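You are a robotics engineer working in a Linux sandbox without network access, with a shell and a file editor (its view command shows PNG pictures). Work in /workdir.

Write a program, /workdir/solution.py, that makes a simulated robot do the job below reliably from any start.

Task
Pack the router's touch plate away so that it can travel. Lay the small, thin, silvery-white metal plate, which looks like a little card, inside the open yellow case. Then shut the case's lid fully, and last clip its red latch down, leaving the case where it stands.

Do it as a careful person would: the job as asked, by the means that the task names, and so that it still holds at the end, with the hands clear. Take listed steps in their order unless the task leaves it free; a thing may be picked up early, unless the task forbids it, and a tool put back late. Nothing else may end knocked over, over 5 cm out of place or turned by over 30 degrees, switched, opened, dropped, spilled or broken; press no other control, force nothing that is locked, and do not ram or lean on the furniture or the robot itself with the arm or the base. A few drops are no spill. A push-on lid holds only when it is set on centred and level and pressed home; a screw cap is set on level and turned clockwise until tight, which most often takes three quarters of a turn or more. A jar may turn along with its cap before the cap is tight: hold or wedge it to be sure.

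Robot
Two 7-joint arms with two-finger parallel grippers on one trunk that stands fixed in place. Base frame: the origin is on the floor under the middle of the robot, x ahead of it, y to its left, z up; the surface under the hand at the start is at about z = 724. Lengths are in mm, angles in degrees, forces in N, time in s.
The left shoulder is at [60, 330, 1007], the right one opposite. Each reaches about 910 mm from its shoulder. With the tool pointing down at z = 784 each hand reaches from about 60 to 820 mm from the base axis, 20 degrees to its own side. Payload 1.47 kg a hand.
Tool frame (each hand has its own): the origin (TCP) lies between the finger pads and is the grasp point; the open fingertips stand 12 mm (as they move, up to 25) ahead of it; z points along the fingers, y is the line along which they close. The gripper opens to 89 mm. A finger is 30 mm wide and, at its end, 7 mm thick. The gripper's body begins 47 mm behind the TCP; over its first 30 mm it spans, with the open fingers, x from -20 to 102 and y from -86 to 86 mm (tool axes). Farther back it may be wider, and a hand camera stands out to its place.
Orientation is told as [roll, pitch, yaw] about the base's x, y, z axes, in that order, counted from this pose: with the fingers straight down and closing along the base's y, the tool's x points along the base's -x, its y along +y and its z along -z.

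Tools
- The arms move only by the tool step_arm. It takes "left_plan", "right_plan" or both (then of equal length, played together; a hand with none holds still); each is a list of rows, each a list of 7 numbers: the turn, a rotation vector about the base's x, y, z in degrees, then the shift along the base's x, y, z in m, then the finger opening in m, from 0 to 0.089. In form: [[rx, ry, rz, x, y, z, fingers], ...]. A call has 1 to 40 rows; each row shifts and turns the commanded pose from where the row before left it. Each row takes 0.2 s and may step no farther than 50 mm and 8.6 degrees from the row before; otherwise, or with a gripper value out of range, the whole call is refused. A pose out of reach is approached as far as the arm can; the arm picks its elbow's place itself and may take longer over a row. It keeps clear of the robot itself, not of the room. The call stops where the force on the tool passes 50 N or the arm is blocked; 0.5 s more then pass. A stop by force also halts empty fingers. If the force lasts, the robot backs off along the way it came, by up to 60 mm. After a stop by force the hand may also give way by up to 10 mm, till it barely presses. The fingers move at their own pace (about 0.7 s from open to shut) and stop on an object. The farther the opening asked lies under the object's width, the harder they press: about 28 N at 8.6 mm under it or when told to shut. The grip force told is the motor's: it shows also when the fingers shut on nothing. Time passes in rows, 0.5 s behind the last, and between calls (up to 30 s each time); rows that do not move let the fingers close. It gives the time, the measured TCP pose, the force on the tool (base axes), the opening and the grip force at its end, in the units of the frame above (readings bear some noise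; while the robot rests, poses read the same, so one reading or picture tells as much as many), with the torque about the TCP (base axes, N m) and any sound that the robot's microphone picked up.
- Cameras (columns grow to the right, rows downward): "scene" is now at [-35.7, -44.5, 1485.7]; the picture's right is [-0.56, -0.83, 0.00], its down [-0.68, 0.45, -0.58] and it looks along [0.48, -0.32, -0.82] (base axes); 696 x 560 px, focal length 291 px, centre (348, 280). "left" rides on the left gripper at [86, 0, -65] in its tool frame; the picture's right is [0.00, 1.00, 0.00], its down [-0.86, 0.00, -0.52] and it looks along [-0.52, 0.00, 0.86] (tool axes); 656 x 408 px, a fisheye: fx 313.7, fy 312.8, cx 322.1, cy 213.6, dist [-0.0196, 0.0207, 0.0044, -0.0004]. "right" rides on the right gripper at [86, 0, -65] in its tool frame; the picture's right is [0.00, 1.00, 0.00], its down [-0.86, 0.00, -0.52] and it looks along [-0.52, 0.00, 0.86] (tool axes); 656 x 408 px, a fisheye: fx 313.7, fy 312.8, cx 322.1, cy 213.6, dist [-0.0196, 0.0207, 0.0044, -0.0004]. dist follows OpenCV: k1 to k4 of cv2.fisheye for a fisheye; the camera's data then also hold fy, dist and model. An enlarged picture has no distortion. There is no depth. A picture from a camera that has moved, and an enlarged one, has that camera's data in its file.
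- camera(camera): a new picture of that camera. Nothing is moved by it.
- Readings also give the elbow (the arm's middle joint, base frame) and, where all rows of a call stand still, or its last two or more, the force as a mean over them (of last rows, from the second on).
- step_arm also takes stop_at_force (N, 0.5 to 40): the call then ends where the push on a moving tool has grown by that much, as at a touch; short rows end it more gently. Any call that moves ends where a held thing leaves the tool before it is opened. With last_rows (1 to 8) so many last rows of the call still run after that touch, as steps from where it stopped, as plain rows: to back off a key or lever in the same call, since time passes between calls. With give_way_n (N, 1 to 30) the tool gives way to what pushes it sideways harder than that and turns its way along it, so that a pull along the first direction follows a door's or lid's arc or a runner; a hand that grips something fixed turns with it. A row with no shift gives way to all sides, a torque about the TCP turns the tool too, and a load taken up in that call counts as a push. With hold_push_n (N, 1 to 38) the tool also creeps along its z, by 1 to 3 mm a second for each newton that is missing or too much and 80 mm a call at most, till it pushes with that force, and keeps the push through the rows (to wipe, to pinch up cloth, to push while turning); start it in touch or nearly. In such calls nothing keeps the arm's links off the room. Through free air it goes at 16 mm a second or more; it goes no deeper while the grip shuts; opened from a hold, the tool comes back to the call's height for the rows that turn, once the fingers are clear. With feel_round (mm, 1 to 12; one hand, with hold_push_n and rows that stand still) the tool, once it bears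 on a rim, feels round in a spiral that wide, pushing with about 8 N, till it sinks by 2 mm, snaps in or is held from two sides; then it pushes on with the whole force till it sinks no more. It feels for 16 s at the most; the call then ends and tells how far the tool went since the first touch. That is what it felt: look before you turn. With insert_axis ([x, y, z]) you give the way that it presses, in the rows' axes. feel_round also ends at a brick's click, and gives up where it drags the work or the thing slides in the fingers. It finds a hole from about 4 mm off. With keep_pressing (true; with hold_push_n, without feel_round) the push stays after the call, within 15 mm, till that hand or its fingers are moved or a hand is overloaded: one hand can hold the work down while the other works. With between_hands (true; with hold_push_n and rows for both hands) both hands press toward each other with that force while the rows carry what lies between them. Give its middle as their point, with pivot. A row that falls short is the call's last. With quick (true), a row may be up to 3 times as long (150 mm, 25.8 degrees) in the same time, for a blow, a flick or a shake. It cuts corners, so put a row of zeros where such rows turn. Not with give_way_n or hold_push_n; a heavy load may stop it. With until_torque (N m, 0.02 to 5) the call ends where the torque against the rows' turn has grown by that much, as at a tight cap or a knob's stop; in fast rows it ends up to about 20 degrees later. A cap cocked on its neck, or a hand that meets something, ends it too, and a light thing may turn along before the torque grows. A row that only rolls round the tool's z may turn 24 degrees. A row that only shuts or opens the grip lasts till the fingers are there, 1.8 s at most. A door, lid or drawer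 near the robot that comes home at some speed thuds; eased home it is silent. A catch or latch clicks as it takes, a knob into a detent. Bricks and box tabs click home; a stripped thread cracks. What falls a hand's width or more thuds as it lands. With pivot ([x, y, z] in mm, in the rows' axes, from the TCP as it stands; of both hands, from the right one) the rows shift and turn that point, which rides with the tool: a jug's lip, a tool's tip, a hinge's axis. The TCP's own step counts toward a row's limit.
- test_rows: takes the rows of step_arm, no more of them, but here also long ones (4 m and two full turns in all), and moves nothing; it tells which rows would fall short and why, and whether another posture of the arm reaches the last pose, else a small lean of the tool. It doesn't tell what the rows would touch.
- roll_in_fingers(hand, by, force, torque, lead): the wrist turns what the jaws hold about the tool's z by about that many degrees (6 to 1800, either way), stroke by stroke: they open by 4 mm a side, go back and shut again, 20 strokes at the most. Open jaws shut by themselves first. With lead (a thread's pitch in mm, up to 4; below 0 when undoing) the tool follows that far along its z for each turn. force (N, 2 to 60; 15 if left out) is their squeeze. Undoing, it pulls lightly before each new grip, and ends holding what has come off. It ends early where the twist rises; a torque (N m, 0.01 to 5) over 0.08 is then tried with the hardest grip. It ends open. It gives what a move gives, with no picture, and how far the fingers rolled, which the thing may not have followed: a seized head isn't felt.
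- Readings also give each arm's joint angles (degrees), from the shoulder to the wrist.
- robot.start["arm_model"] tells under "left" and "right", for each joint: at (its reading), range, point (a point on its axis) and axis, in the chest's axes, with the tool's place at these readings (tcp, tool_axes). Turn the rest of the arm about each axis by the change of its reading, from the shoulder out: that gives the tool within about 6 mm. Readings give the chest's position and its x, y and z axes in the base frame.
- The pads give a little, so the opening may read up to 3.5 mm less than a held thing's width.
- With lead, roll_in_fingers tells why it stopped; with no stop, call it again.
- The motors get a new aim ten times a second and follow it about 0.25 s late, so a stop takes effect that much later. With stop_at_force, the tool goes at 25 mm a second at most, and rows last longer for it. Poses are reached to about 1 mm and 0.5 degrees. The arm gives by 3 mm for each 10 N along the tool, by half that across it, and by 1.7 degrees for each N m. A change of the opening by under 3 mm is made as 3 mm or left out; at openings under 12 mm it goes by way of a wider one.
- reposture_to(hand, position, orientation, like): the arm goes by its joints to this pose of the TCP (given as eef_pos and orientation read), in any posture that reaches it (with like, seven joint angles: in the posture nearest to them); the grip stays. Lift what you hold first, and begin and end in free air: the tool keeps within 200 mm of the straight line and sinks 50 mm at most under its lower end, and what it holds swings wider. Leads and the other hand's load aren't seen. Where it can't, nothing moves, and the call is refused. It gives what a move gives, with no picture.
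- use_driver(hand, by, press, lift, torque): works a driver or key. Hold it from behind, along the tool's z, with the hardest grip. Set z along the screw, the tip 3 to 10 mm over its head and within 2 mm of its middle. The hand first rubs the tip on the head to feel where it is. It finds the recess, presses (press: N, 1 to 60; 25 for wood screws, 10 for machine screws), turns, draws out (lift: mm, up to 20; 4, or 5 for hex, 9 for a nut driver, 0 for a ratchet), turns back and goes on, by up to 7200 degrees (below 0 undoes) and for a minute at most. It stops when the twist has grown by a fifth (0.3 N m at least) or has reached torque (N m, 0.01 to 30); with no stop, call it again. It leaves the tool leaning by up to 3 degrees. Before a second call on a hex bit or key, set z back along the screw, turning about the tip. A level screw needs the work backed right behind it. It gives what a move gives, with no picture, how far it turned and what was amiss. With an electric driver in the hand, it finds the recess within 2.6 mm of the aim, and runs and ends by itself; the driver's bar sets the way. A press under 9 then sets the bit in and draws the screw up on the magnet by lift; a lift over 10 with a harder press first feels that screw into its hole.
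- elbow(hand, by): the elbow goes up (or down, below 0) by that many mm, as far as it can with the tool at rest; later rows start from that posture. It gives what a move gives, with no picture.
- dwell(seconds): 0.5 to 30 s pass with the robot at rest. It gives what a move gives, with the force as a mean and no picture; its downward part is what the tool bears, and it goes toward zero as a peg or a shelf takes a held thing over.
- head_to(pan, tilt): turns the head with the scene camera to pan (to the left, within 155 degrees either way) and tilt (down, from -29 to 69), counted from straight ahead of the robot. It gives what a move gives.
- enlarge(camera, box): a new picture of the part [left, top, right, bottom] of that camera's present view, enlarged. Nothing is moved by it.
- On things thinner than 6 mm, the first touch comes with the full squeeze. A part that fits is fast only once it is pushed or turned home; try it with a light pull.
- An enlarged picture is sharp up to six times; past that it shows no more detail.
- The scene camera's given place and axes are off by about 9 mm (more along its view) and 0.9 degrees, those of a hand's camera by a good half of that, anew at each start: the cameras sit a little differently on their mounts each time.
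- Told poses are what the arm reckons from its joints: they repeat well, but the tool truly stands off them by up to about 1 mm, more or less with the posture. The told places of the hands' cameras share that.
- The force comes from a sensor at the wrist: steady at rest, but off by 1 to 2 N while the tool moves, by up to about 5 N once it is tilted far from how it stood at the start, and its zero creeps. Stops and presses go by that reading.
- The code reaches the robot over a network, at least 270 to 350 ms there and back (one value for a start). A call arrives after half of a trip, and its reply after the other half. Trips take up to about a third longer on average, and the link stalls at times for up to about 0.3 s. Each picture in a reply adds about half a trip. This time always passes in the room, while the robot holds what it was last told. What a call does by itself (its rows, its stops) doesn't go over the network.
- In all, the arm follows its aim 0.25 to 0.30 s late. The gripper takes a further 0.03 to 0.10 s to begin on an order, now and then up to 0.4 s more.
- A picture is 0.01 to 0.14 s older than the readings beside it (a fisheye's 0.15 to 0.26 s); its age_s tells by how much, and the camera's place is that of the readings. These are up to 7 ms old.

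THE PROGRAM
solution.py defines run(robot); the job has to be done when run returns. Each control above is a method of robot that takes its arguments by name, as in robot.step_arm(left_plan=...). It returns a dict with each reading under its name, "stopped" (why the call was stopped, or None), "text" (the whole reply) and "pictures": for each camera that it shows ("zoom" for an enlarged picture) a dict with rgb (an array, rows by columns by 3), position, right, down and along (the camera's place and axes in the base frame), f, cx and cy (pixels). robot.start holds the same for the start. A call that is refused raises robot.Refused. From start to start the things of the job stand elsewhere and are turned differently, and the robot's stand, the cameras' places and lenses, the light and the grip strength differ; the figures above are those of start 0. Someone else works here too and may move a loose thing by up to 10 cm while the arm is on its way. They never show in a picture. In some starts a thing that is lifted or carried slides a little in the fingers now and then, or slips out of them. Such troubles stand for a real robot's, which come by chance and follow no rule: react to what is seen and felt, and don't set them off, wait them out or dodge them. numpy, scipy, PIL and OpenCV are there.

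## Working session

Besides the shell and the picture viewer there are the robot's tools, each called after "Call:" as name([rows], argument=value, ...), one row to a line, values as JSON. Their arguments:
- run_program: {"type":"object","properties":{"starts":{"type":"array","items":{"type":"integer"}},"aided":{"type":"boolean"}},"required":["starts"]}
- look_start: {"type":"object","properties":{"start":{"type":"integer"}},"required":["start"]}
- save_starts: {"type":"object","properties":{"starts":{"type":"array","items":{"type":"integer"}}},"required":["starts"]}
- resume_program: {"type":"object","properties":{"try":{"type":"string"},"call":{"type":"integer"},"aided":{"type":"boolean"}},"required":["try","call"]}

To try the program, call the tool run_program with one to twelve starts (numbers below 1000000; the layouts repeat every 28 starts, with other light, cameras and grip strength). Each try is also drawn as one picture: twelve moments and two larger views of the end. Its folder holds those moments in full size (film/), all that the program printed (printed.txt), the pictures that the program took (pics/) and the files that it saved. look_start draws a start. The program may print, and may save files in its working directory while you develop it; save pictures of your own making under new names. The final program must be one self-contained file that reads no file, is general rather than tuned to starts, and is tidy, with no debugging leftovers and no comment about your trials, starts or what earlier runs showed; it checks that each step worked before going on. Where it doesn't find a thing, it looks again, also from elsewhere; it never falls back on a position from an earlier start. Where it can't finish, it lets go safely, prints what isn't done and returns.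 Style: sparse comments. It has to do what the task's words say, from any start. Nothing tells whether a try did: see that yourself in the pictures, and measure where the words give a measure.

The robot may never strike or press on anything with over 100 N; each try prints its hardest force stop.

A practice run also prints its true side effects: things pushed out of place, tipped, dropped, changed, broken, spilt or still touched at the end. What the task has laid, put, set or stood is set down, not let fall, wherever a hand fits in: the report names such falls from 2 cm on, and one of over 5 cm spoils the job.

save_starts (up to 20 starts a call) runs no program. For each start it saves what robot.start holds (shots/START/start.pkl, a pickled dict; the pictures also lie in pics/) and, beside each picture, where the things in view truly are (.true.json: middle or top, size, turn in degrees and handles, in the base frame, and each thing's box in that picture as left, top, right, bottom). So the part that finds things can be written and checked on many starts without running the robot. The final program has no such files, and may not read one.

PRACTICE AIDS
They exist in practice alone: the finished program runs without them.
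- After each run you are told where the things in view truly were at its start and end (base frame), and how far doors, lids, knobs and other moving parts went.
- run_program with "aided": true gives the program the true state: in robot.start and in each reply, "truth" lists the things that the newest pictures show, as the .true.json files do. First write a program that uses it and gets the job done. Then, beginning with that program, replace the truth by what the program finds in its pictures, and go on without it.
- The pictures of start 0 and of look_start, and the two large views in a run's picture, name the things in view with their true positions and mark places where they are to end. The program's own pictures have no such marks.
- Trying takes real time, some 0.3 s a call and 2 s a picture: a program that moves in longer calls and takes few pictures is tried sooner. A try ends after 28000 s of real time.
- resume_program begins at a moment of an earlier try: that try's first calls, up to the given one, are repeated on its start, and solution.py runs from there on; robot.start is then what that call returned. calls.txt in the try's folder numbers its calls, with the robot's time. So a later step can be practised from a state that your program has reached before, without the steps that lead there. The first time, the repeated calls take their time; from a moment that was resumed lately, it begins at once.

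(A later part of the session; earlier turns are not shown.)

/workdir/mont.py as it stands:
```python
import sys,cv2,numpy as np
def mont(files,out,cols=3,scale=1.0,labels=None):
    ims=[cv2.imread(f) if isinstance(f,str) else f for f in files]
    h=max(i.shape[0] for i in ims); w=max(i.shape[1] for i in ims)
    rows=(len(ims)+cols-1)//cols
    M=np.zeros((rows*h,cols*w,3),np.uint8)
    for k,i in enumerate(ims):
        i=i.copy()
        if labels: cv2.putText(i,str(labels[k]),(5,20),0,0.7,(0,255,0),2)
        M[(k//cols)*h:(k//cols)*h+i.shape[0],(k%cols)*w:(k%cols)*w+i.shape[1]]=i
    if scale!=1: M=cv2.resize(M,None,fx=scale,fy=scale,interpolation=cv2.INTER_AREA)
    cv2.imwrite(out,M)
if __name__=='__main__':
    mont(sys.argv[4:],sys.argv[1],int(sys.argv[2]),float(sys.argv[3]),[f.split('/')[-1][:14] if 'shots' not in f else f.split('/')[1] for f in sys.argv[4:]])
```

View /workdir/tmp/a.png

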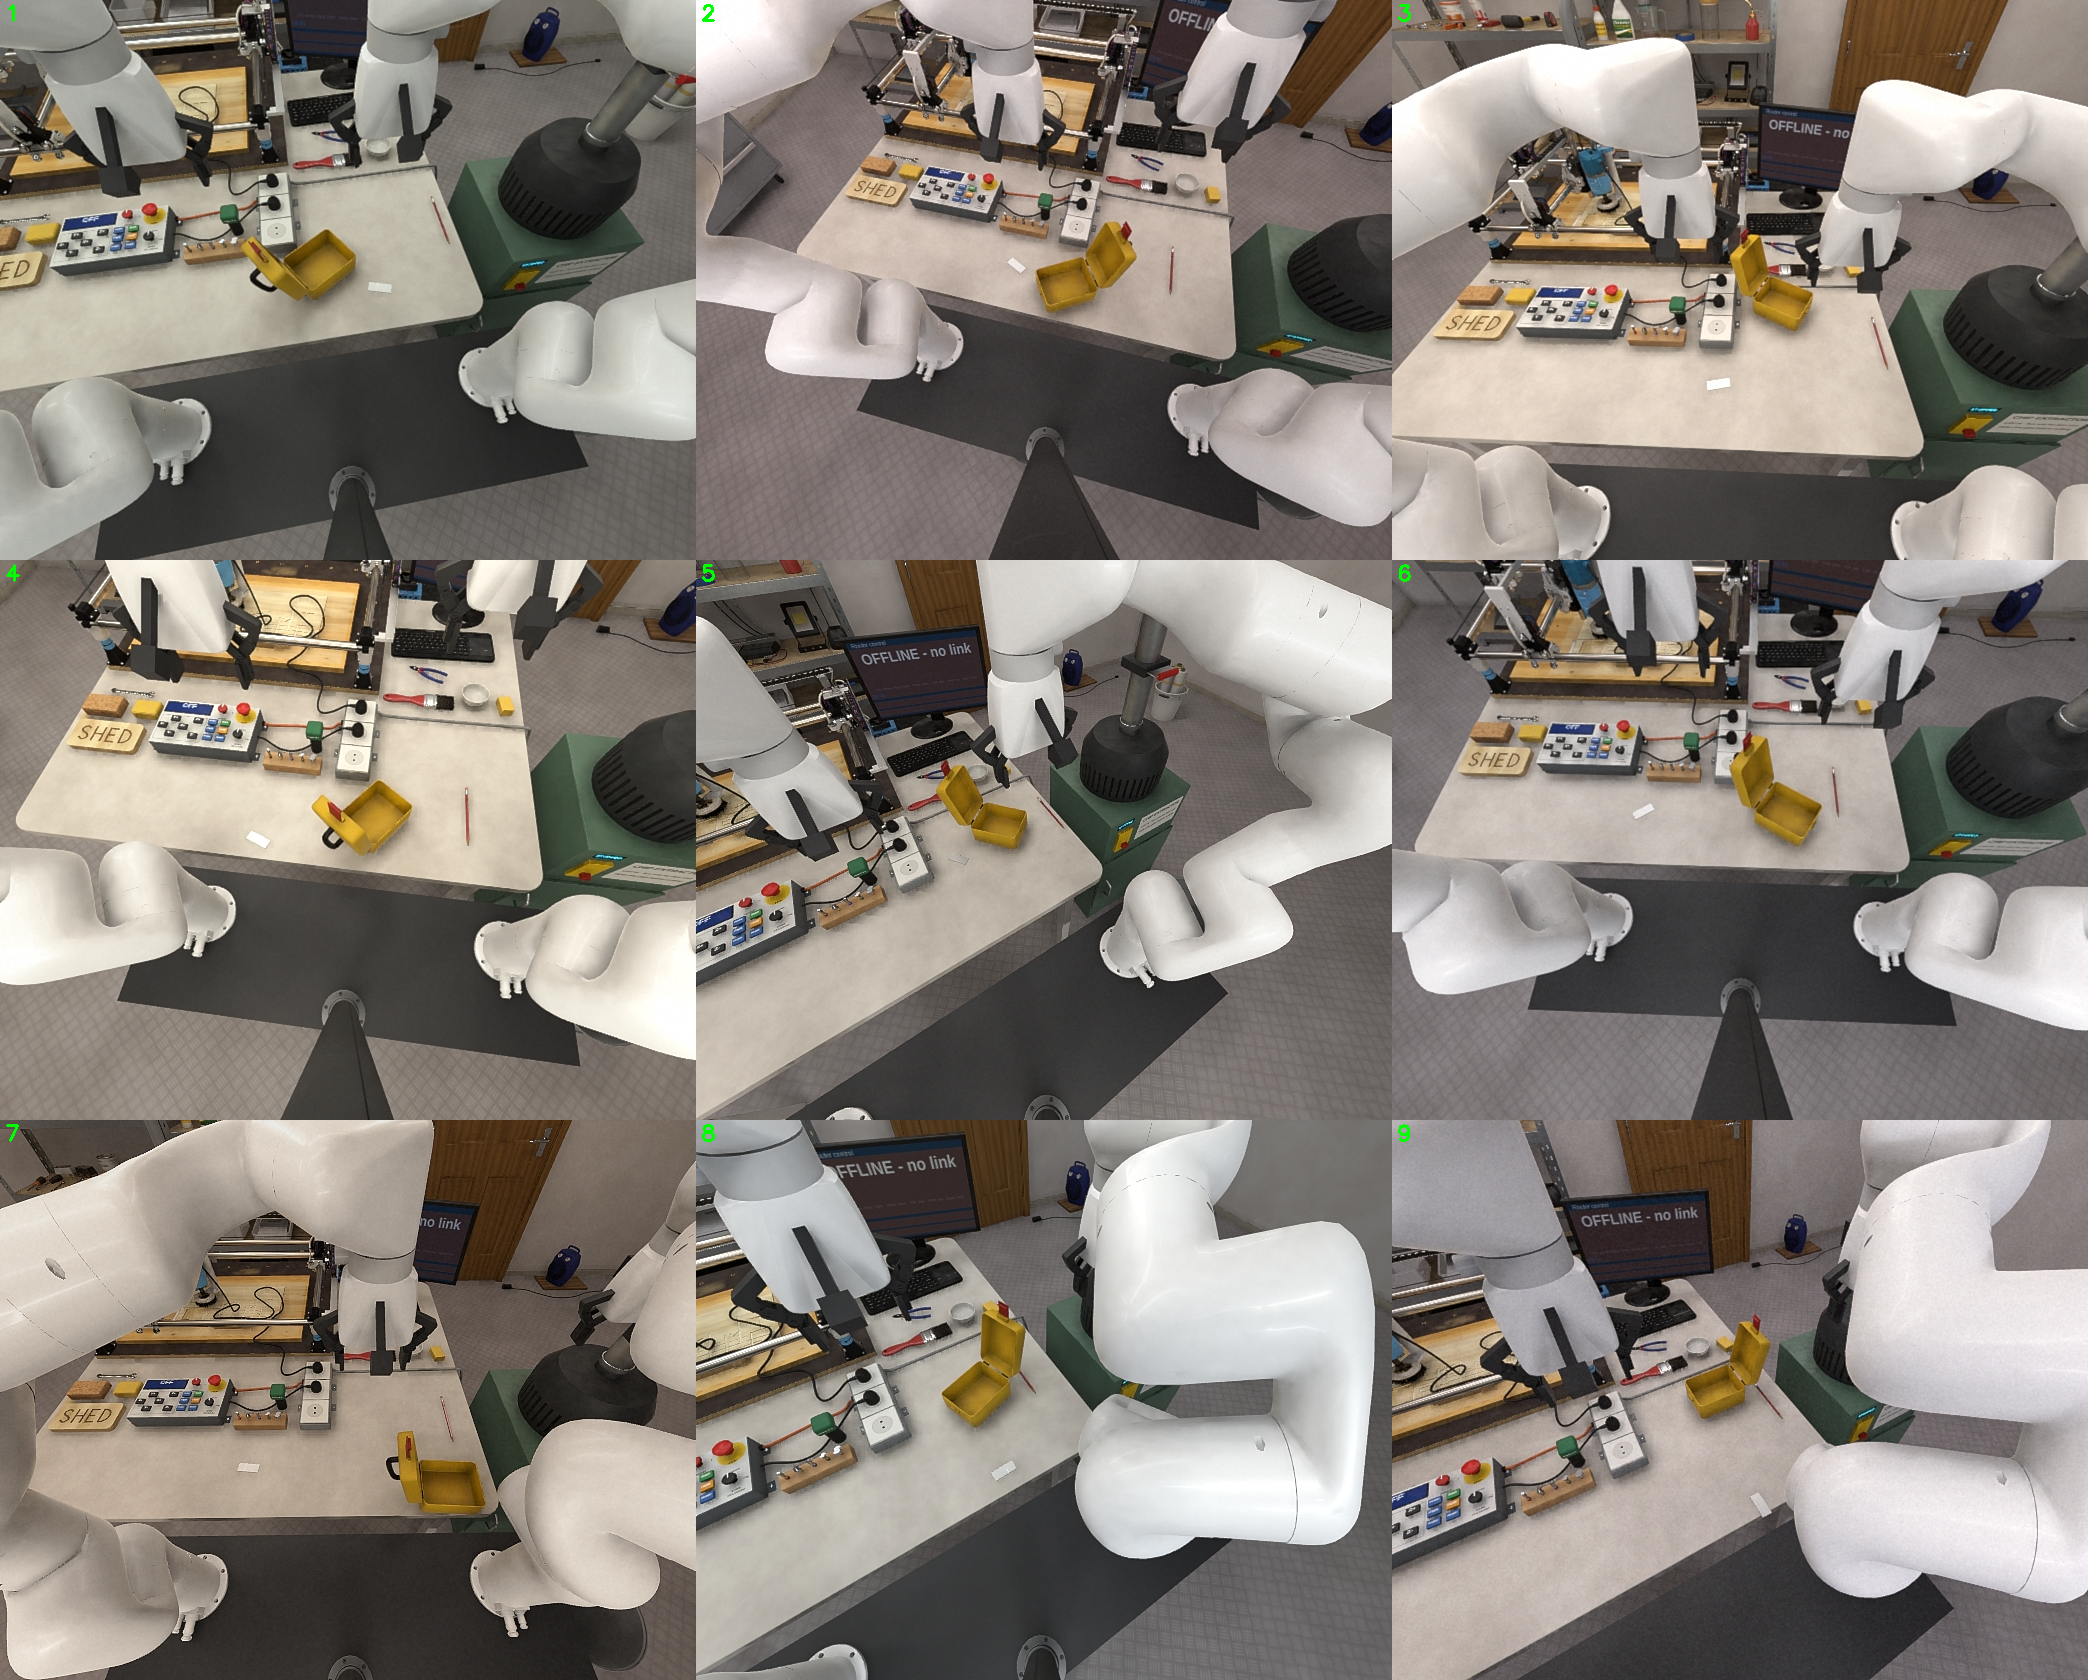

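View /workdir/tmp/b.png

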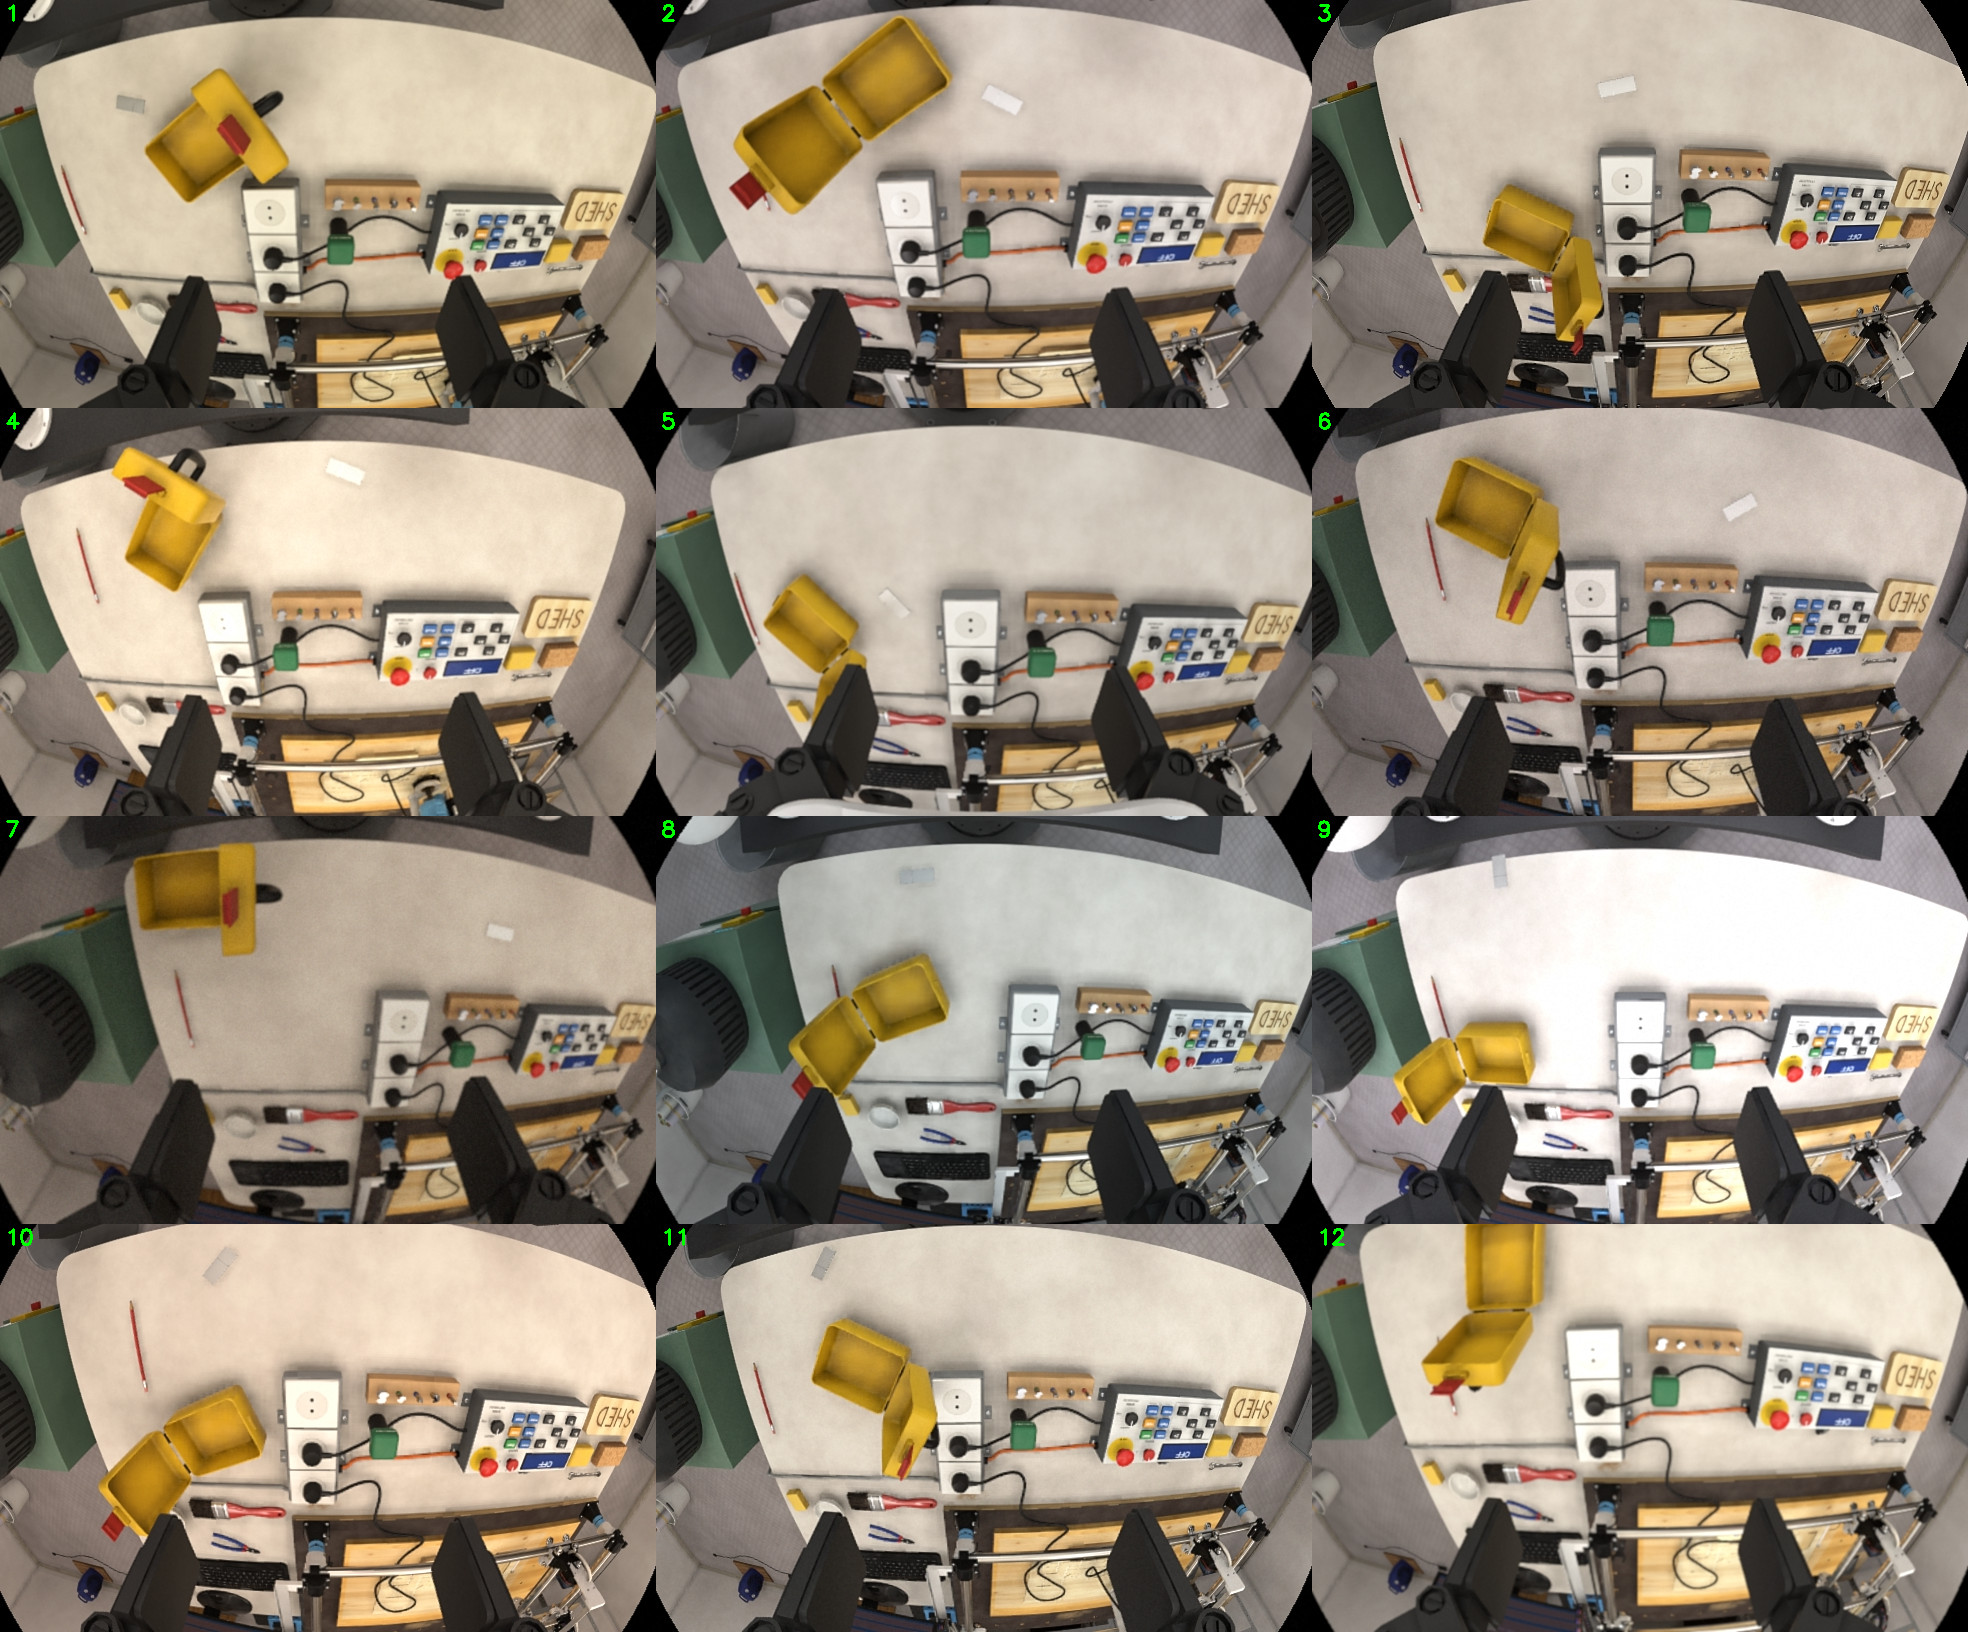

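```bash
cd /workdir && python3 mont.py tmp/b.png 4 0.75 $(for i in 12 13 14 15 16 17 18 19 20 21 22 23 24 25 26 27; do echo shots/$i/pics/000_right.png; done); python3 - <<'E'
import json
for s in (1,3,7):
  for c in ['scene','right']:
    for t in json.load(open(f'shots/{s}/pics/000_{c}.true.json'))['things']:
        if 'case' in t['name'] or 'plate' in t['name']: print(s,c,t)
E
```

```text
1 scene {'name': 'aluminium touch plate', 'centre': [322.0, -146.0, 725.0], 'size': [60.0, 25.0, 3.0], 'yaw': -107.0, 'tilt': 0, 'foot_top_z': [724.0, 727.0], 'box': [368, 282, 392, 293]}
1 scene {'name': 'yellow case', 'top': [399.0, -3.0, 728.0], 'size': [144.0, 114.0], 'yaw': -58.0}
1 scene {'name': 'tool case lid', 'centre': [330.0, 105.0, 853.0], 'handles': [[315.0, 129.0, 846.0]], 'moves': 'turns', 'axis': [-0.84, -0.54, 0.0], 'pivot': [358.0, 62.0, 787.0], 'now': 105.0, 'shut_open': [0.0, 105.0], 'box': [241, 236, 309, 301]}
1 scene {'name': 'red case latch', 'centre': [326.0, 111.0, 956.0], 'handles': [[325.0, 113.0, 973.0]], 'moves': 'turns', 'axis': [-0.84, -0.54, 0.0], 'pivot': [329.0, 106.0, 935.0], 'now': 80.0, 'shut_open': [0.0, 80.0], 'box': [248, 241, 265, 263]}
1 scene {'name': 'yellow tool case', 'centre': [401.0, -6.0, 755.0], 'size': [156.0, 120.0, 63.0], 'yaw': -58.0, 'tilt': 0, 'foot_top_z': [724.0, 787.0], 'box': [283, 229, 356, 300]}
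1 right {'name': 'aluminium touch plate', 'centre': [322.0, -146.0, 725.0], 'size': [60.0, 25.0, 3.0], 'yaw': -107.0, 'tilt': 0, 'foot_top_z': [724.0, 727.0], 'box': [284, 55, 331, 83]}
1 right {'name': 'yellow case', 'top': [399.0, -3.0, 728.0], 'size': [144.0, 114.0], 'yaw': -58.0}
1 right {'name': 'tool case lid', 'centre': [330.0, 105.0, 853.0], 'handles': [[315.0, 129.0, 846.0]], 'moves': 'turns', 'axis': [-0.84, -0.54, 0.0], 'pivot': [358.0, 62.0, 787.0], 'now': 105.0, 'shut_open': [0.0, 105.0], 'box': [443, 36, 578, 174]}
1 right {'name': 'red case latch', 'centre': [326.0, 111.0, 956.0], 'handles': [[325.0, 113.0, 973.0]], 'moves': 'turns', 'axis': [-0.84, -0.54, 0.0], 'pivot': [329.0, 106.0, 935.0], 'now': 80.0, 'shut_open': [0.0, 80.0], 'box': [567, 107, 600, 148]}
1 right {'name': 'yellow tool case', 'centre': [401.0, -6.0, 755.0], 'size': [156.0, 120.0, 63.0], 'yaw': -58.0, 'tilt': 0, 'foot_top_z': [724.0, 787.0], 'box': [343, 63, 477, 192]}
3 scene {'name': 'aluminium touch plate', 'centre': [365.0, 84.0, 725.0], 'size': [60.0, 25.0, 3.0], 'yaw': 102.0, 'tilt': 0, 'foot_top_z': [724.0, 727.0], 'box': [315, 378, 339, 391]}
3 scene {'name': 'yellow case', 'top': [620.0, -92.0, 728.0], 'size': [144.0, 114.0], 'yaw': -119.0}
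3 scene {'name': 'tool case lid', 'centre': [681.0, 20.0, 853.0], 'handles': [[695.0, 45.0, 846.0]], 'moves': 'turns', 'axis': [-0.88, 0.48, 0.0], 'pivot': [657.0, -25.0, 787.0], 'now': 105.0, 'shut_open': [0.0, 105.0], 'box': [338, 235, 377, 297]}
3 scene {'name': 'red case latch', 'centre': [685.0, 27.0, 956.0], 'handles': [[686.0, 29.0, 973.0]], 'moves': 'turns', 'axis': [-0.88, 0.48, 0.0], 'pivot': [682.0, 21.0, 935.0], 'now': 80.0, 'shut_open': [0.0, 80.0], 'box': [348, 228, 357, 245]}
3 right {'name': 'aluminium touch plate', 'centre': [365.0, 84.0, 725.0], 'size': [60.0, 25.0, 3.0], 'yaw': 102.0, 'tilt': 0, 'foot_top_z': [724.0, 727.0], 'box': [447, 94, 484, 121]}
3 right {'name': 'yellow case', 'top': [620.0, -92.0, 728.0], 'size': [144.0, 114.0], 'yaw': -119.0}
3 right {'name': 'tool case lid', 'centre': [681.0, 20.0, 853.0], 'handles': [[695.0, 45.0, 846.0]], 'moves': 'turns', 'axis': [-0.88, 0.48, 0.0], 'pivot': [657.0, -25.0, 787.0], 'now': 105.0, 'shut_open': [0.0, 105.0], 'box': [371, 254, 442, 365]}
3 right {'name': 'red case latch', 'centre': [685.0, 27.0, 956.0], 'handles': [[686.0, 29.0, 973.0]], 'moves': 'turns', 'axis': [-0.88, 0.48, 0.0], 'pivot': [682.0, 21.0, 935.0], 'now': 80.0, 'shut_open': [0.0, 80.0], 'box': [424, 350, 443, 377]}
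7 scene {'name': 'aluminium touch plate', 'centre': [347.0, 283.0, 725.0], 'size': [60.0, 25.0, 3.0], 'yaw': -96.0, 'tilt': 0, 'foot_top_z': [724.0, 727.0], 'box': [237, 343, 260, 353]}
7 scene {'name': 'yellow case', 'top': [272.0, -260.0, 728.0], 'size': [144.0, 114.0], 'yaw': -94.0}
7 scene {'name': 'tool case lid', 'centre': [280.0, -132.0, 853.0], 'handles': [[281.0, -104.0, 846.0]], 'moves': 'turns', 'axis': [-1.0, 0.06, 0.0], 'pivot': [277.0, -183.0, 787.0], 'now': 105.0, 'shut_open': [0.0, 105.0], 'box': [386, 311, 424, 383]}
7 scene {'name': 'red case latch', 'centre': [280.0, -125.0, 956.0], 'handles': [[280.0, -123.0, 973.0]], 'moves': 'turns', 'axis': [-1.0, 0.06, 0.0], 'pivot': [280.0, -131.0, 935.0], 'now': 80.0, 'shut_open': [0.0, 80.0], 'box': [405, 316, 412, 339]}
7 right {'name': 'aluminium touch plate', 'centre': [347.0, 283.0, 725.0], 'size': [60.0, 25.0, 3.0], 'yaw': -96.0, 'tilt': 0, 'foot_top_z': [724.0, 727.0], 'box': [636, 113, 655, 133]}
7 right {'name': 'yellow case', 'top': [272.0, -260.0, 728.0], 'size': [144.0, 114.0], 'yaw': -94.0}
7 right {'name': 'tool case lid', 'centre': [280.0, -132.0, 853.0], 'handles': [[281.0, -104.0, 846.0]], 'moves': 'turns', 'axis': [-1.0, 0.06, 0.0], 'pivot': [277.0, -183.0, 787.0], 'now': 105.0, 'shut_open': [0.0, 105.0], 'box': [490, -19, 646, 132]}
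7 right {'name': 'red case latch', 'centre': [280.0, -125.0, 956.0], 'handles': [[280.0, -123.0, 973.0]], 'moves': 'turns', 'axis': [-1.0, 0.06, 0.0], 'pivot': [280.0, -131.0, 935.0], 'now': 80.0, 'shut_open': [0.0, 80.0], 'box': [609, 55, 655, 104]}
```

View /workdir/tmp/b.png

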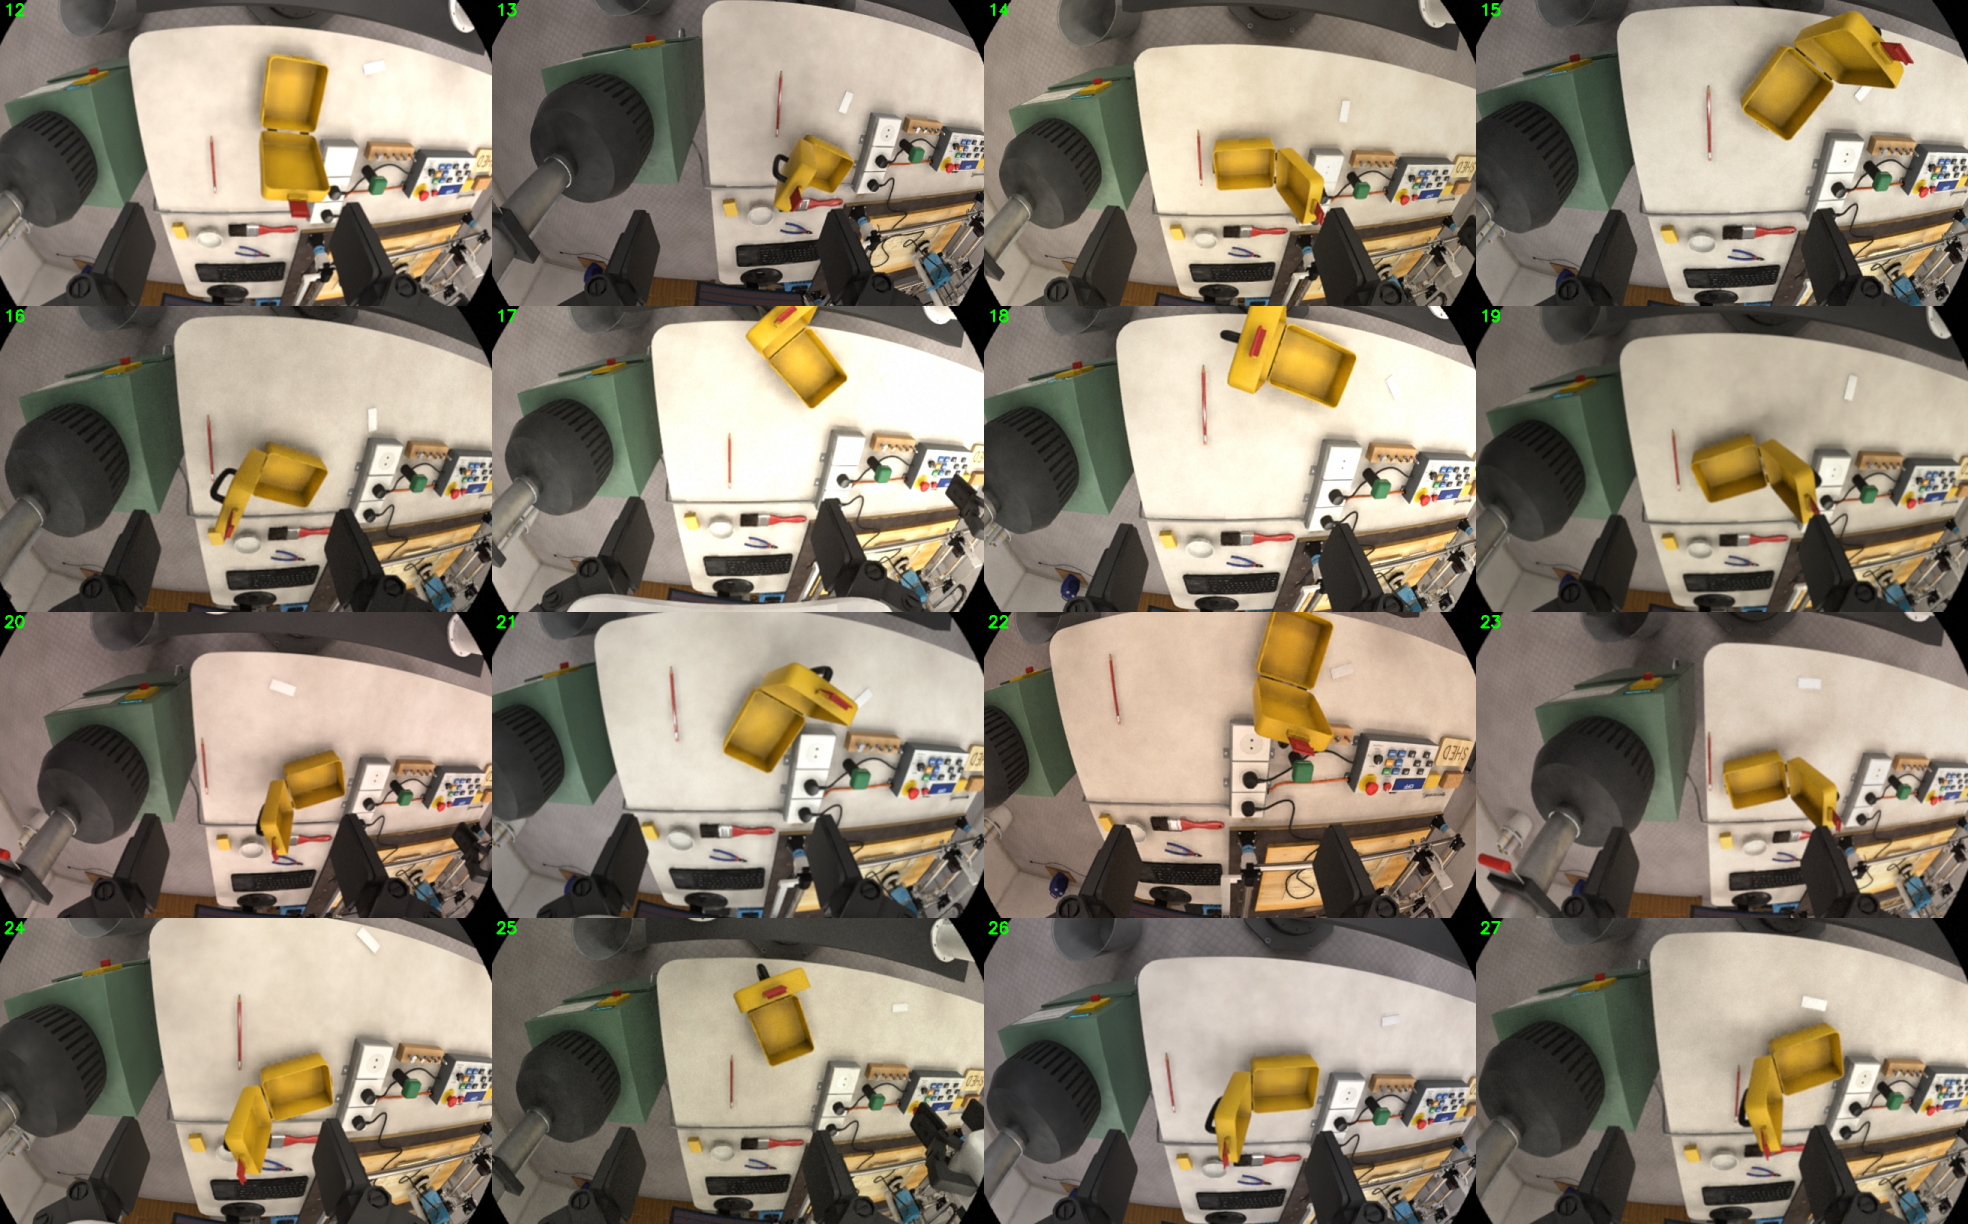

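```bash
cd /workdir && mkdir -p dev && cat > dev/lib0.py <<'E'
import numpy as np, pickle, time
from scipy.spatial.transform import Rotation as Rot
R0=np.diag([-1.,1.,-1.])
def rot(axis,deg):
    a=np.asarray(axis,float); return Rot.from_rotvec(a/np.linalg.norm(a)*np.radians(deg)).as_matrix()
def down(yaw): return rot([0,0,1],yaw)@R0
class Bot:
    def __init__(s,robot):
        s.r=robot; s.last=robot.start; s.truth={}; s.n=0
        s.grip={h:robot.start[h+'_grip_width'] for h in('left','right')}
        s.note(robot.start)
    def note(s,res):
        if 'left_eef_pos' in res: s.last=res
        tr=res.get('truth')
        if tr:
            if isinstance(tr,dict): tr=tr.get('things',tr)
            for t in tr: s.truth[t['name']]=t
        return res
    def pose(s,h):
        return np.array(s.last[h+'_eef_pos'],float), Rot.from_euler('xyz',s.last[h+'_orientation'],degrees=True).as_matrix()@R0
    def rows(s,h,way,grip=None,mm=40,deg=8):
        p,R=s.pose(h); rows=[]
        if grip is not None: s.grip[h]=grip
        for q,Q in way:
            if Q is None: Q=R
            q=np.asarray(q,float)
            rv=Rot.from_matrix(Q@R.T).as_rotvec(degrees=True)
            n=max(1,int(np.ceil(max(np.linalg.norm(q-p)/mm,np.linalg.norm(rv)/deg))))
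            rows+=[[*(rv/n),*((q-p)/n/1000),min(0.089,s.grip[h]/1000)]]*n
            p,R=q,Q
        return [[float(x) for x in r] for r in rows]
    def go(s,h,way,grip=None,mm=40,deg=8,hold=0,**kw):
        rows=s.rows(h,way,grip,mm,deg)
        rows+=[[0,0,0,0,0,0,rows[-1][6]]]*hold
        for i in range(0,len(rows),40):
            res=s.note(s.r.step_arm(**{h+'_plan':rows[i:i+40]},**kw))
            if res['stopped']: break
        s.say(h,res)
        return res
    def say(s,h,res):
        print(f"t={res['time_s']} {h} p={res[h+'_eef_pos']} o={res[h+'_orientation']} F={res[h+'_force']} T={res[h+'_ft_torque']} w={res[h+'_grip_width']} g={res[h+'_grasp_force']} J={res[h+'_joint angles']} stop={res['stopped']}", [k+':'+str(res[k]) for k in res if 'sound' in k])
    def shot(s,cam,name=None):
        res=s.note(s.r.camera(camera=cam))
        p=res['pictures'][cam]
        if name: pickle.dump((p,dict(s.truth)),open(name+'.pkl','wb'))
        return p
E
cat > dev/e1.py <<'E'
def run(robot):
    b=Bot(robot)
    print(robot.start.get('truth'))
    T=b.truth
    C=np.array(T['yellow case']['top']); yaw=T['yellow case']['yaw']
    u=rot([0,0,1],yaw)@[1,0,0]; v=np.cross([0,0,1],u); Z=np.array([0,0,1.])
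    P=np.array(T['aluminium touch plate']['centre']); py=T['aluminium touch plate']['yaw']
    r=b.go('right',[([350,-400,1150],down(0))]); print(r['text']); print(r.keys())
    r=b.go('left',[([P[0],P[1],950],down(py))],grip=89)
    b.shot('left','p1')
    r=b.go('left',[([P[0],P[1],850],down(py))],grip=89)
    b.shot('left','p2')
    r=b.go('left',[([P[0],P[1],790],down(py))],grip=45)
    b.shot('left','p3')
    for g in (60,35,25,0):
        b.go('left',[([330,60,790],down(0))],grip=g,hold=3)
        b.go('left',[([330,60,755],down(0))],hold=2)
        r=b.go('left',[([330,60,730],down(0))],mm=1,stop_at_force=4)
        print(r['text'])
        b.say('left',b.note(robot.dwell(seconds=0.5)))
    b.shot('left','p4')
    b.go('left',[([330,60,900],down(0)),([330,200,1100],down(0))],grip=89)
    b.go('right',[(C+u*40+Z*300,down(yaw-180))])
    b.shot('right','c1')
    b.go('right',[(C+u*20+Z*150,down(yaw-180))])
    b.shot('right','c2')
    b.go('right',[(C+u*40+Z*220,rot(v,35)@down(yaw-180))])
    b.shot('right','c3')
    b.go('right',[(C+u*40+Z*330,down(yaw-180)),(C-u*90-v*130+Z*330,down(yaw+90))])
    b.shot('right','c4')
    b.go('right',[(C-u*90-v*160+Z*220,rot(-u,-30)@down(yaw+90))])
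    b.shot('right','c5')
    b.go('right',[(C-u*90-v*160+Z*350,down(yaw+90))])
    r=robot.enlarge(camera='scene',box=[270,180,400,340]); print(r['text'],{k:v for k,v in r['pictures']['zoom'].items() if k!='rgb'},r['pictures']['zoom']['rgb'].shape)
    r=robot.test_rows(right_plan=[[0,0,0,0.6,0,-0.2,0.05]]); print(r)
    r=robot.test_rows(right_plan=[[0,0,0,0.1,0,0,0.05]]); print(r)
    r=robot.test_rows(right_plan=[[0,0,170,0.0,0,0,0.05],[0,0,170,0.0,0,0,0.05]]); print(r)
    r=robot.test_rows(right_plan=[[0,0,-170,0.0,0,0,0.05],[0,0,-170,0.0,0,0,0.05]]); print(r)
E
cat dev/lib0.py dev/e1.py > solution.py
```

```text
(no output)
```

Call:
run_program(starts=[0], aided=true)

```text
start 0: the program ran to its end; ended at 57 s after 41 calls; force stops 0; side effects: none; picture: runs/003_start0/film.png
truly, at the start (base frame, mm): aluminium touch plate middle [392.0, -34.0, 725.0], turned 38.0 degrees; yellow case top [394.0, -252.0, 728.0], turned 157.0 degrees; tool case lid middle [512.0, -302.0, 853.0], turned to 105.0 degrees (shut 0.0, open 105.0); red case latch middle [519.0, -304.0, 956.0], turned to 80.0 degrees (shut 0.0, open 80.0); blast gate middle [447.0, -760.0, 1152.0], slid to 0.0 (shut 0.0, open 68.0); control box plug middle [600.0, 0.0, 774.0], turned 180.0 degrees; orange-ringed surfacing router bit middle [495.0, 110.0, 755.0], turned 180.0 degrees; yellow tool case middle [391.0, -251.0, 755.0], turned 157.0 degrees; green-ringed dovetail router bit middle [495.0, 140.0, 757.0], turned 180.0 degrees; stick battery middle [565.0, 115.0, 770.0], turned -90.0 degrees
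truly, at the end (base frame, mm): aluminium touch plate middle [392.0, -34.0, 725.0], turned 38.0 degrees; yellow case top [394.0, -252.0, 728.0], turned 157.0 degrees; tool case lid middle [512.0, -302.0, 853.0], turned to 105.0 degrees (shut 0.0, open 105.0); red case latch middle [519.0, -304.0, 956.0], turned to 80.0 degrees (shut 0.0, open 80.0); yellow tool case middle [391.0, -251.0, 755.0], turned 157.0 degrees; yellow-ringed vee router bit middle [495.0, 200.0, 759.0], turned 180.0 degrees; blue-ringed ball router bit middle [495.0, 170.0, 760.0], turned 180.0 degrees; red-ringed straight router bit middle [495.0, 230.0, 761.0], turned 180.0 degrees; green-ringed dovetail router bit middle [495.0, 140.0, 757.0], turned 180.0 degrees; orange-ringed surfacing router bit middle [495.0, 110.0, 755.0], turned 180.0 degrees; program dial middle [536.0, 324.0, 788.0], turned to 0.0 degrees (shut 0.0, open 180.0); control box plug middle [600.0, 0.0, 774.0], turned 180.0 degrees; beech bit block middle [495.0, 170.0, 739.0], turned 180.0 degrees; stick battery middle [565.0, 115.0, 770.0], turned -90.0 degrees; Reset button middle [520.0, 372.0, 782.0], slid to -0.0 (shut 0.0, open 3.0); Hold button middle [548.0, 372.0, 782.0], slid to -0.0 (shut 0.0, open 3.0)
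truly, parts that move: tool case lid turns from 0 (shut) to 105 (open) degrees: 105 at the start, 105 to 105 on the way, 105 at the end; red case latch turns from 0 (shut) to 80 (open) degrees: 80 at the start, 80 to 80 on the way, 80 at the end; blast gate slides from 0 (shut) to 68 (open) mm: 0 at the start, 0 to 0 on the way, 0 at the end; program dial turns from 0 (shut) to 180 (open) degrees: 0 at the start, 0 to 0 on the way, 0 at the end; Reset button slides from 0 (shut) to 3 (open) mm: -0 at the start, -0 to -0 on the way, -0 at the end; Hold button slides from 0 (shut) to 3 (open) mm: -0 at the start, -0 to -0 on the way, -0 at the end; Probe button slides from 0 (shut) to 3 (open) mm: -0 at the start, -0 to -0 on the way, -0 at the end
 727.0]}, {'name': 'yellow case', 'top': [394.0, -252.0, 728.0], 'size': [144.0, 114.0], 'yaw': 157.0}, {'name': 'tool case lid', 'centre': [512.0, -302.0, 853.0], 'handles': [[538.0, -313.0, 846.0]], 'moves': 'turns', 'axis': [0.39, 0.92, 0.0], 'pivot': [465.0, -282.0, 787.0], 'now': 105.0, 'shut_open': [0.0, 105.0]}, {'name': 'red case latch', 'centre': [519.0, -304.0, 956.0], 'handles': [[521.0, -305.0, 973.0]], 'moves': 'turns', 'axis': [0.39, 0.92, 0.0], 'pivot': [513.0, -302.0, 935.0], 'now': 80.0, 'shut_open': [0.0, 80.0]}, {'name': 'yellow tool case', 'centre': [391.0, -251.0, 755.0], 'size': [156.0, 120.0, 63.0], 'yaw': 157.0, 'tilt': 0, 'foot_top_z': [724.0, 787.0]}, {'name': 'yellow-ringed vee router bit', 'centre': [495.0, 200.0, 759.0], 'size': [16.0, 16.0, 54.0], 'yaw': 180.0, 'tilt': 0, 'foot_top_z': [732.0, 786.0]}, {'name': 'blue-ringed ball router bit', 'centre': [495.0, 170.0, 760.0], 'size': [10.0, 10.0, 57.0], 'yaw': 180.0, 'tilt': 0, 'foot_top_z': [732.0, 789.0]}, {'name': 'red-ringed straight router bit',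 'centre': [495.0, 230.0, 761.0], 'size': [8.0, 8.0, 58.0], 'yaw': 180.0, 'tilt': 0, 'foot_top_z': [732.0, 790.0]}, {'name': 'green-ringed dovetail router bit', 'centre': [495.0, 140.0, 757.0], 'size': [14.0, 14.0, 50.0], 'yaw': 180.0, 'tilt': 0, 'foot_top_z': [732.0, 782.0]}, {'name': 'orange-ringed surfacing router bit', 'centre': [495.0, 110.0, 755.0], 'size': [22.0, 22.0, 46.0], 'yaw': 180.0, 'tilt': 0, 'foot_top_z': [732.0, 778.0]}, {'name': 'program dial', 'centre': [536.0, 324.0, 788.0], 'handles': [[536.0, 324.0, 791.0]], 'moves': 'turns', 'axis': [0.0, 0.0, -1.0], 'pivot': [536.0, 324.0, 776.0], 'now': 0.0, 'shut_open': [0.0, 180.0]}, {'name': 'control box plug', 'centre': [600.0, 0.0, 774.0], 'size': [36.0, 36.0, 46.0], 'yaw': 180.0, 'tilt': 0, 'foot_top_z': [751.0, 797.0]}, {'name': 'beech bit block', 'centre': [495.0, 170.0, 739.0], 'size': [44.0, 160.0, 30.0], 'yaw': 180.0, 'tilt': 0, 'foot_top_z': [724.0, 754.0]}, {'name': 'stick battery', 'centre': [565.0, 115.0, 770.0], 'size': [44.0, 48.0, 92.0], 'yaw': -90.0, 'tilt': 0, 'foot_top_z': [724.0, 816.0]}, {'name': 'Reset button', 'centre': [520.0, 372.0, 782.0], 'handles': [[520.0, 372.0, 785.0]], 'moves': 'slides', 'axis': [0.0, 0.0, -1.0], 'now': -0.0, 'shut_open': [0.0, 3.0]}, {'name': 'Hold button', 'centre': [548.0, 372.0, 782.0], 'handles': [[548.0, 372.0, 785.0]], 'moves': 'slides', 'axis': [0.0, 0.0, -1.0], 'now': -0.0, 'shut_open': [0.0, 3.0]}], 'pictures': {}}
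```

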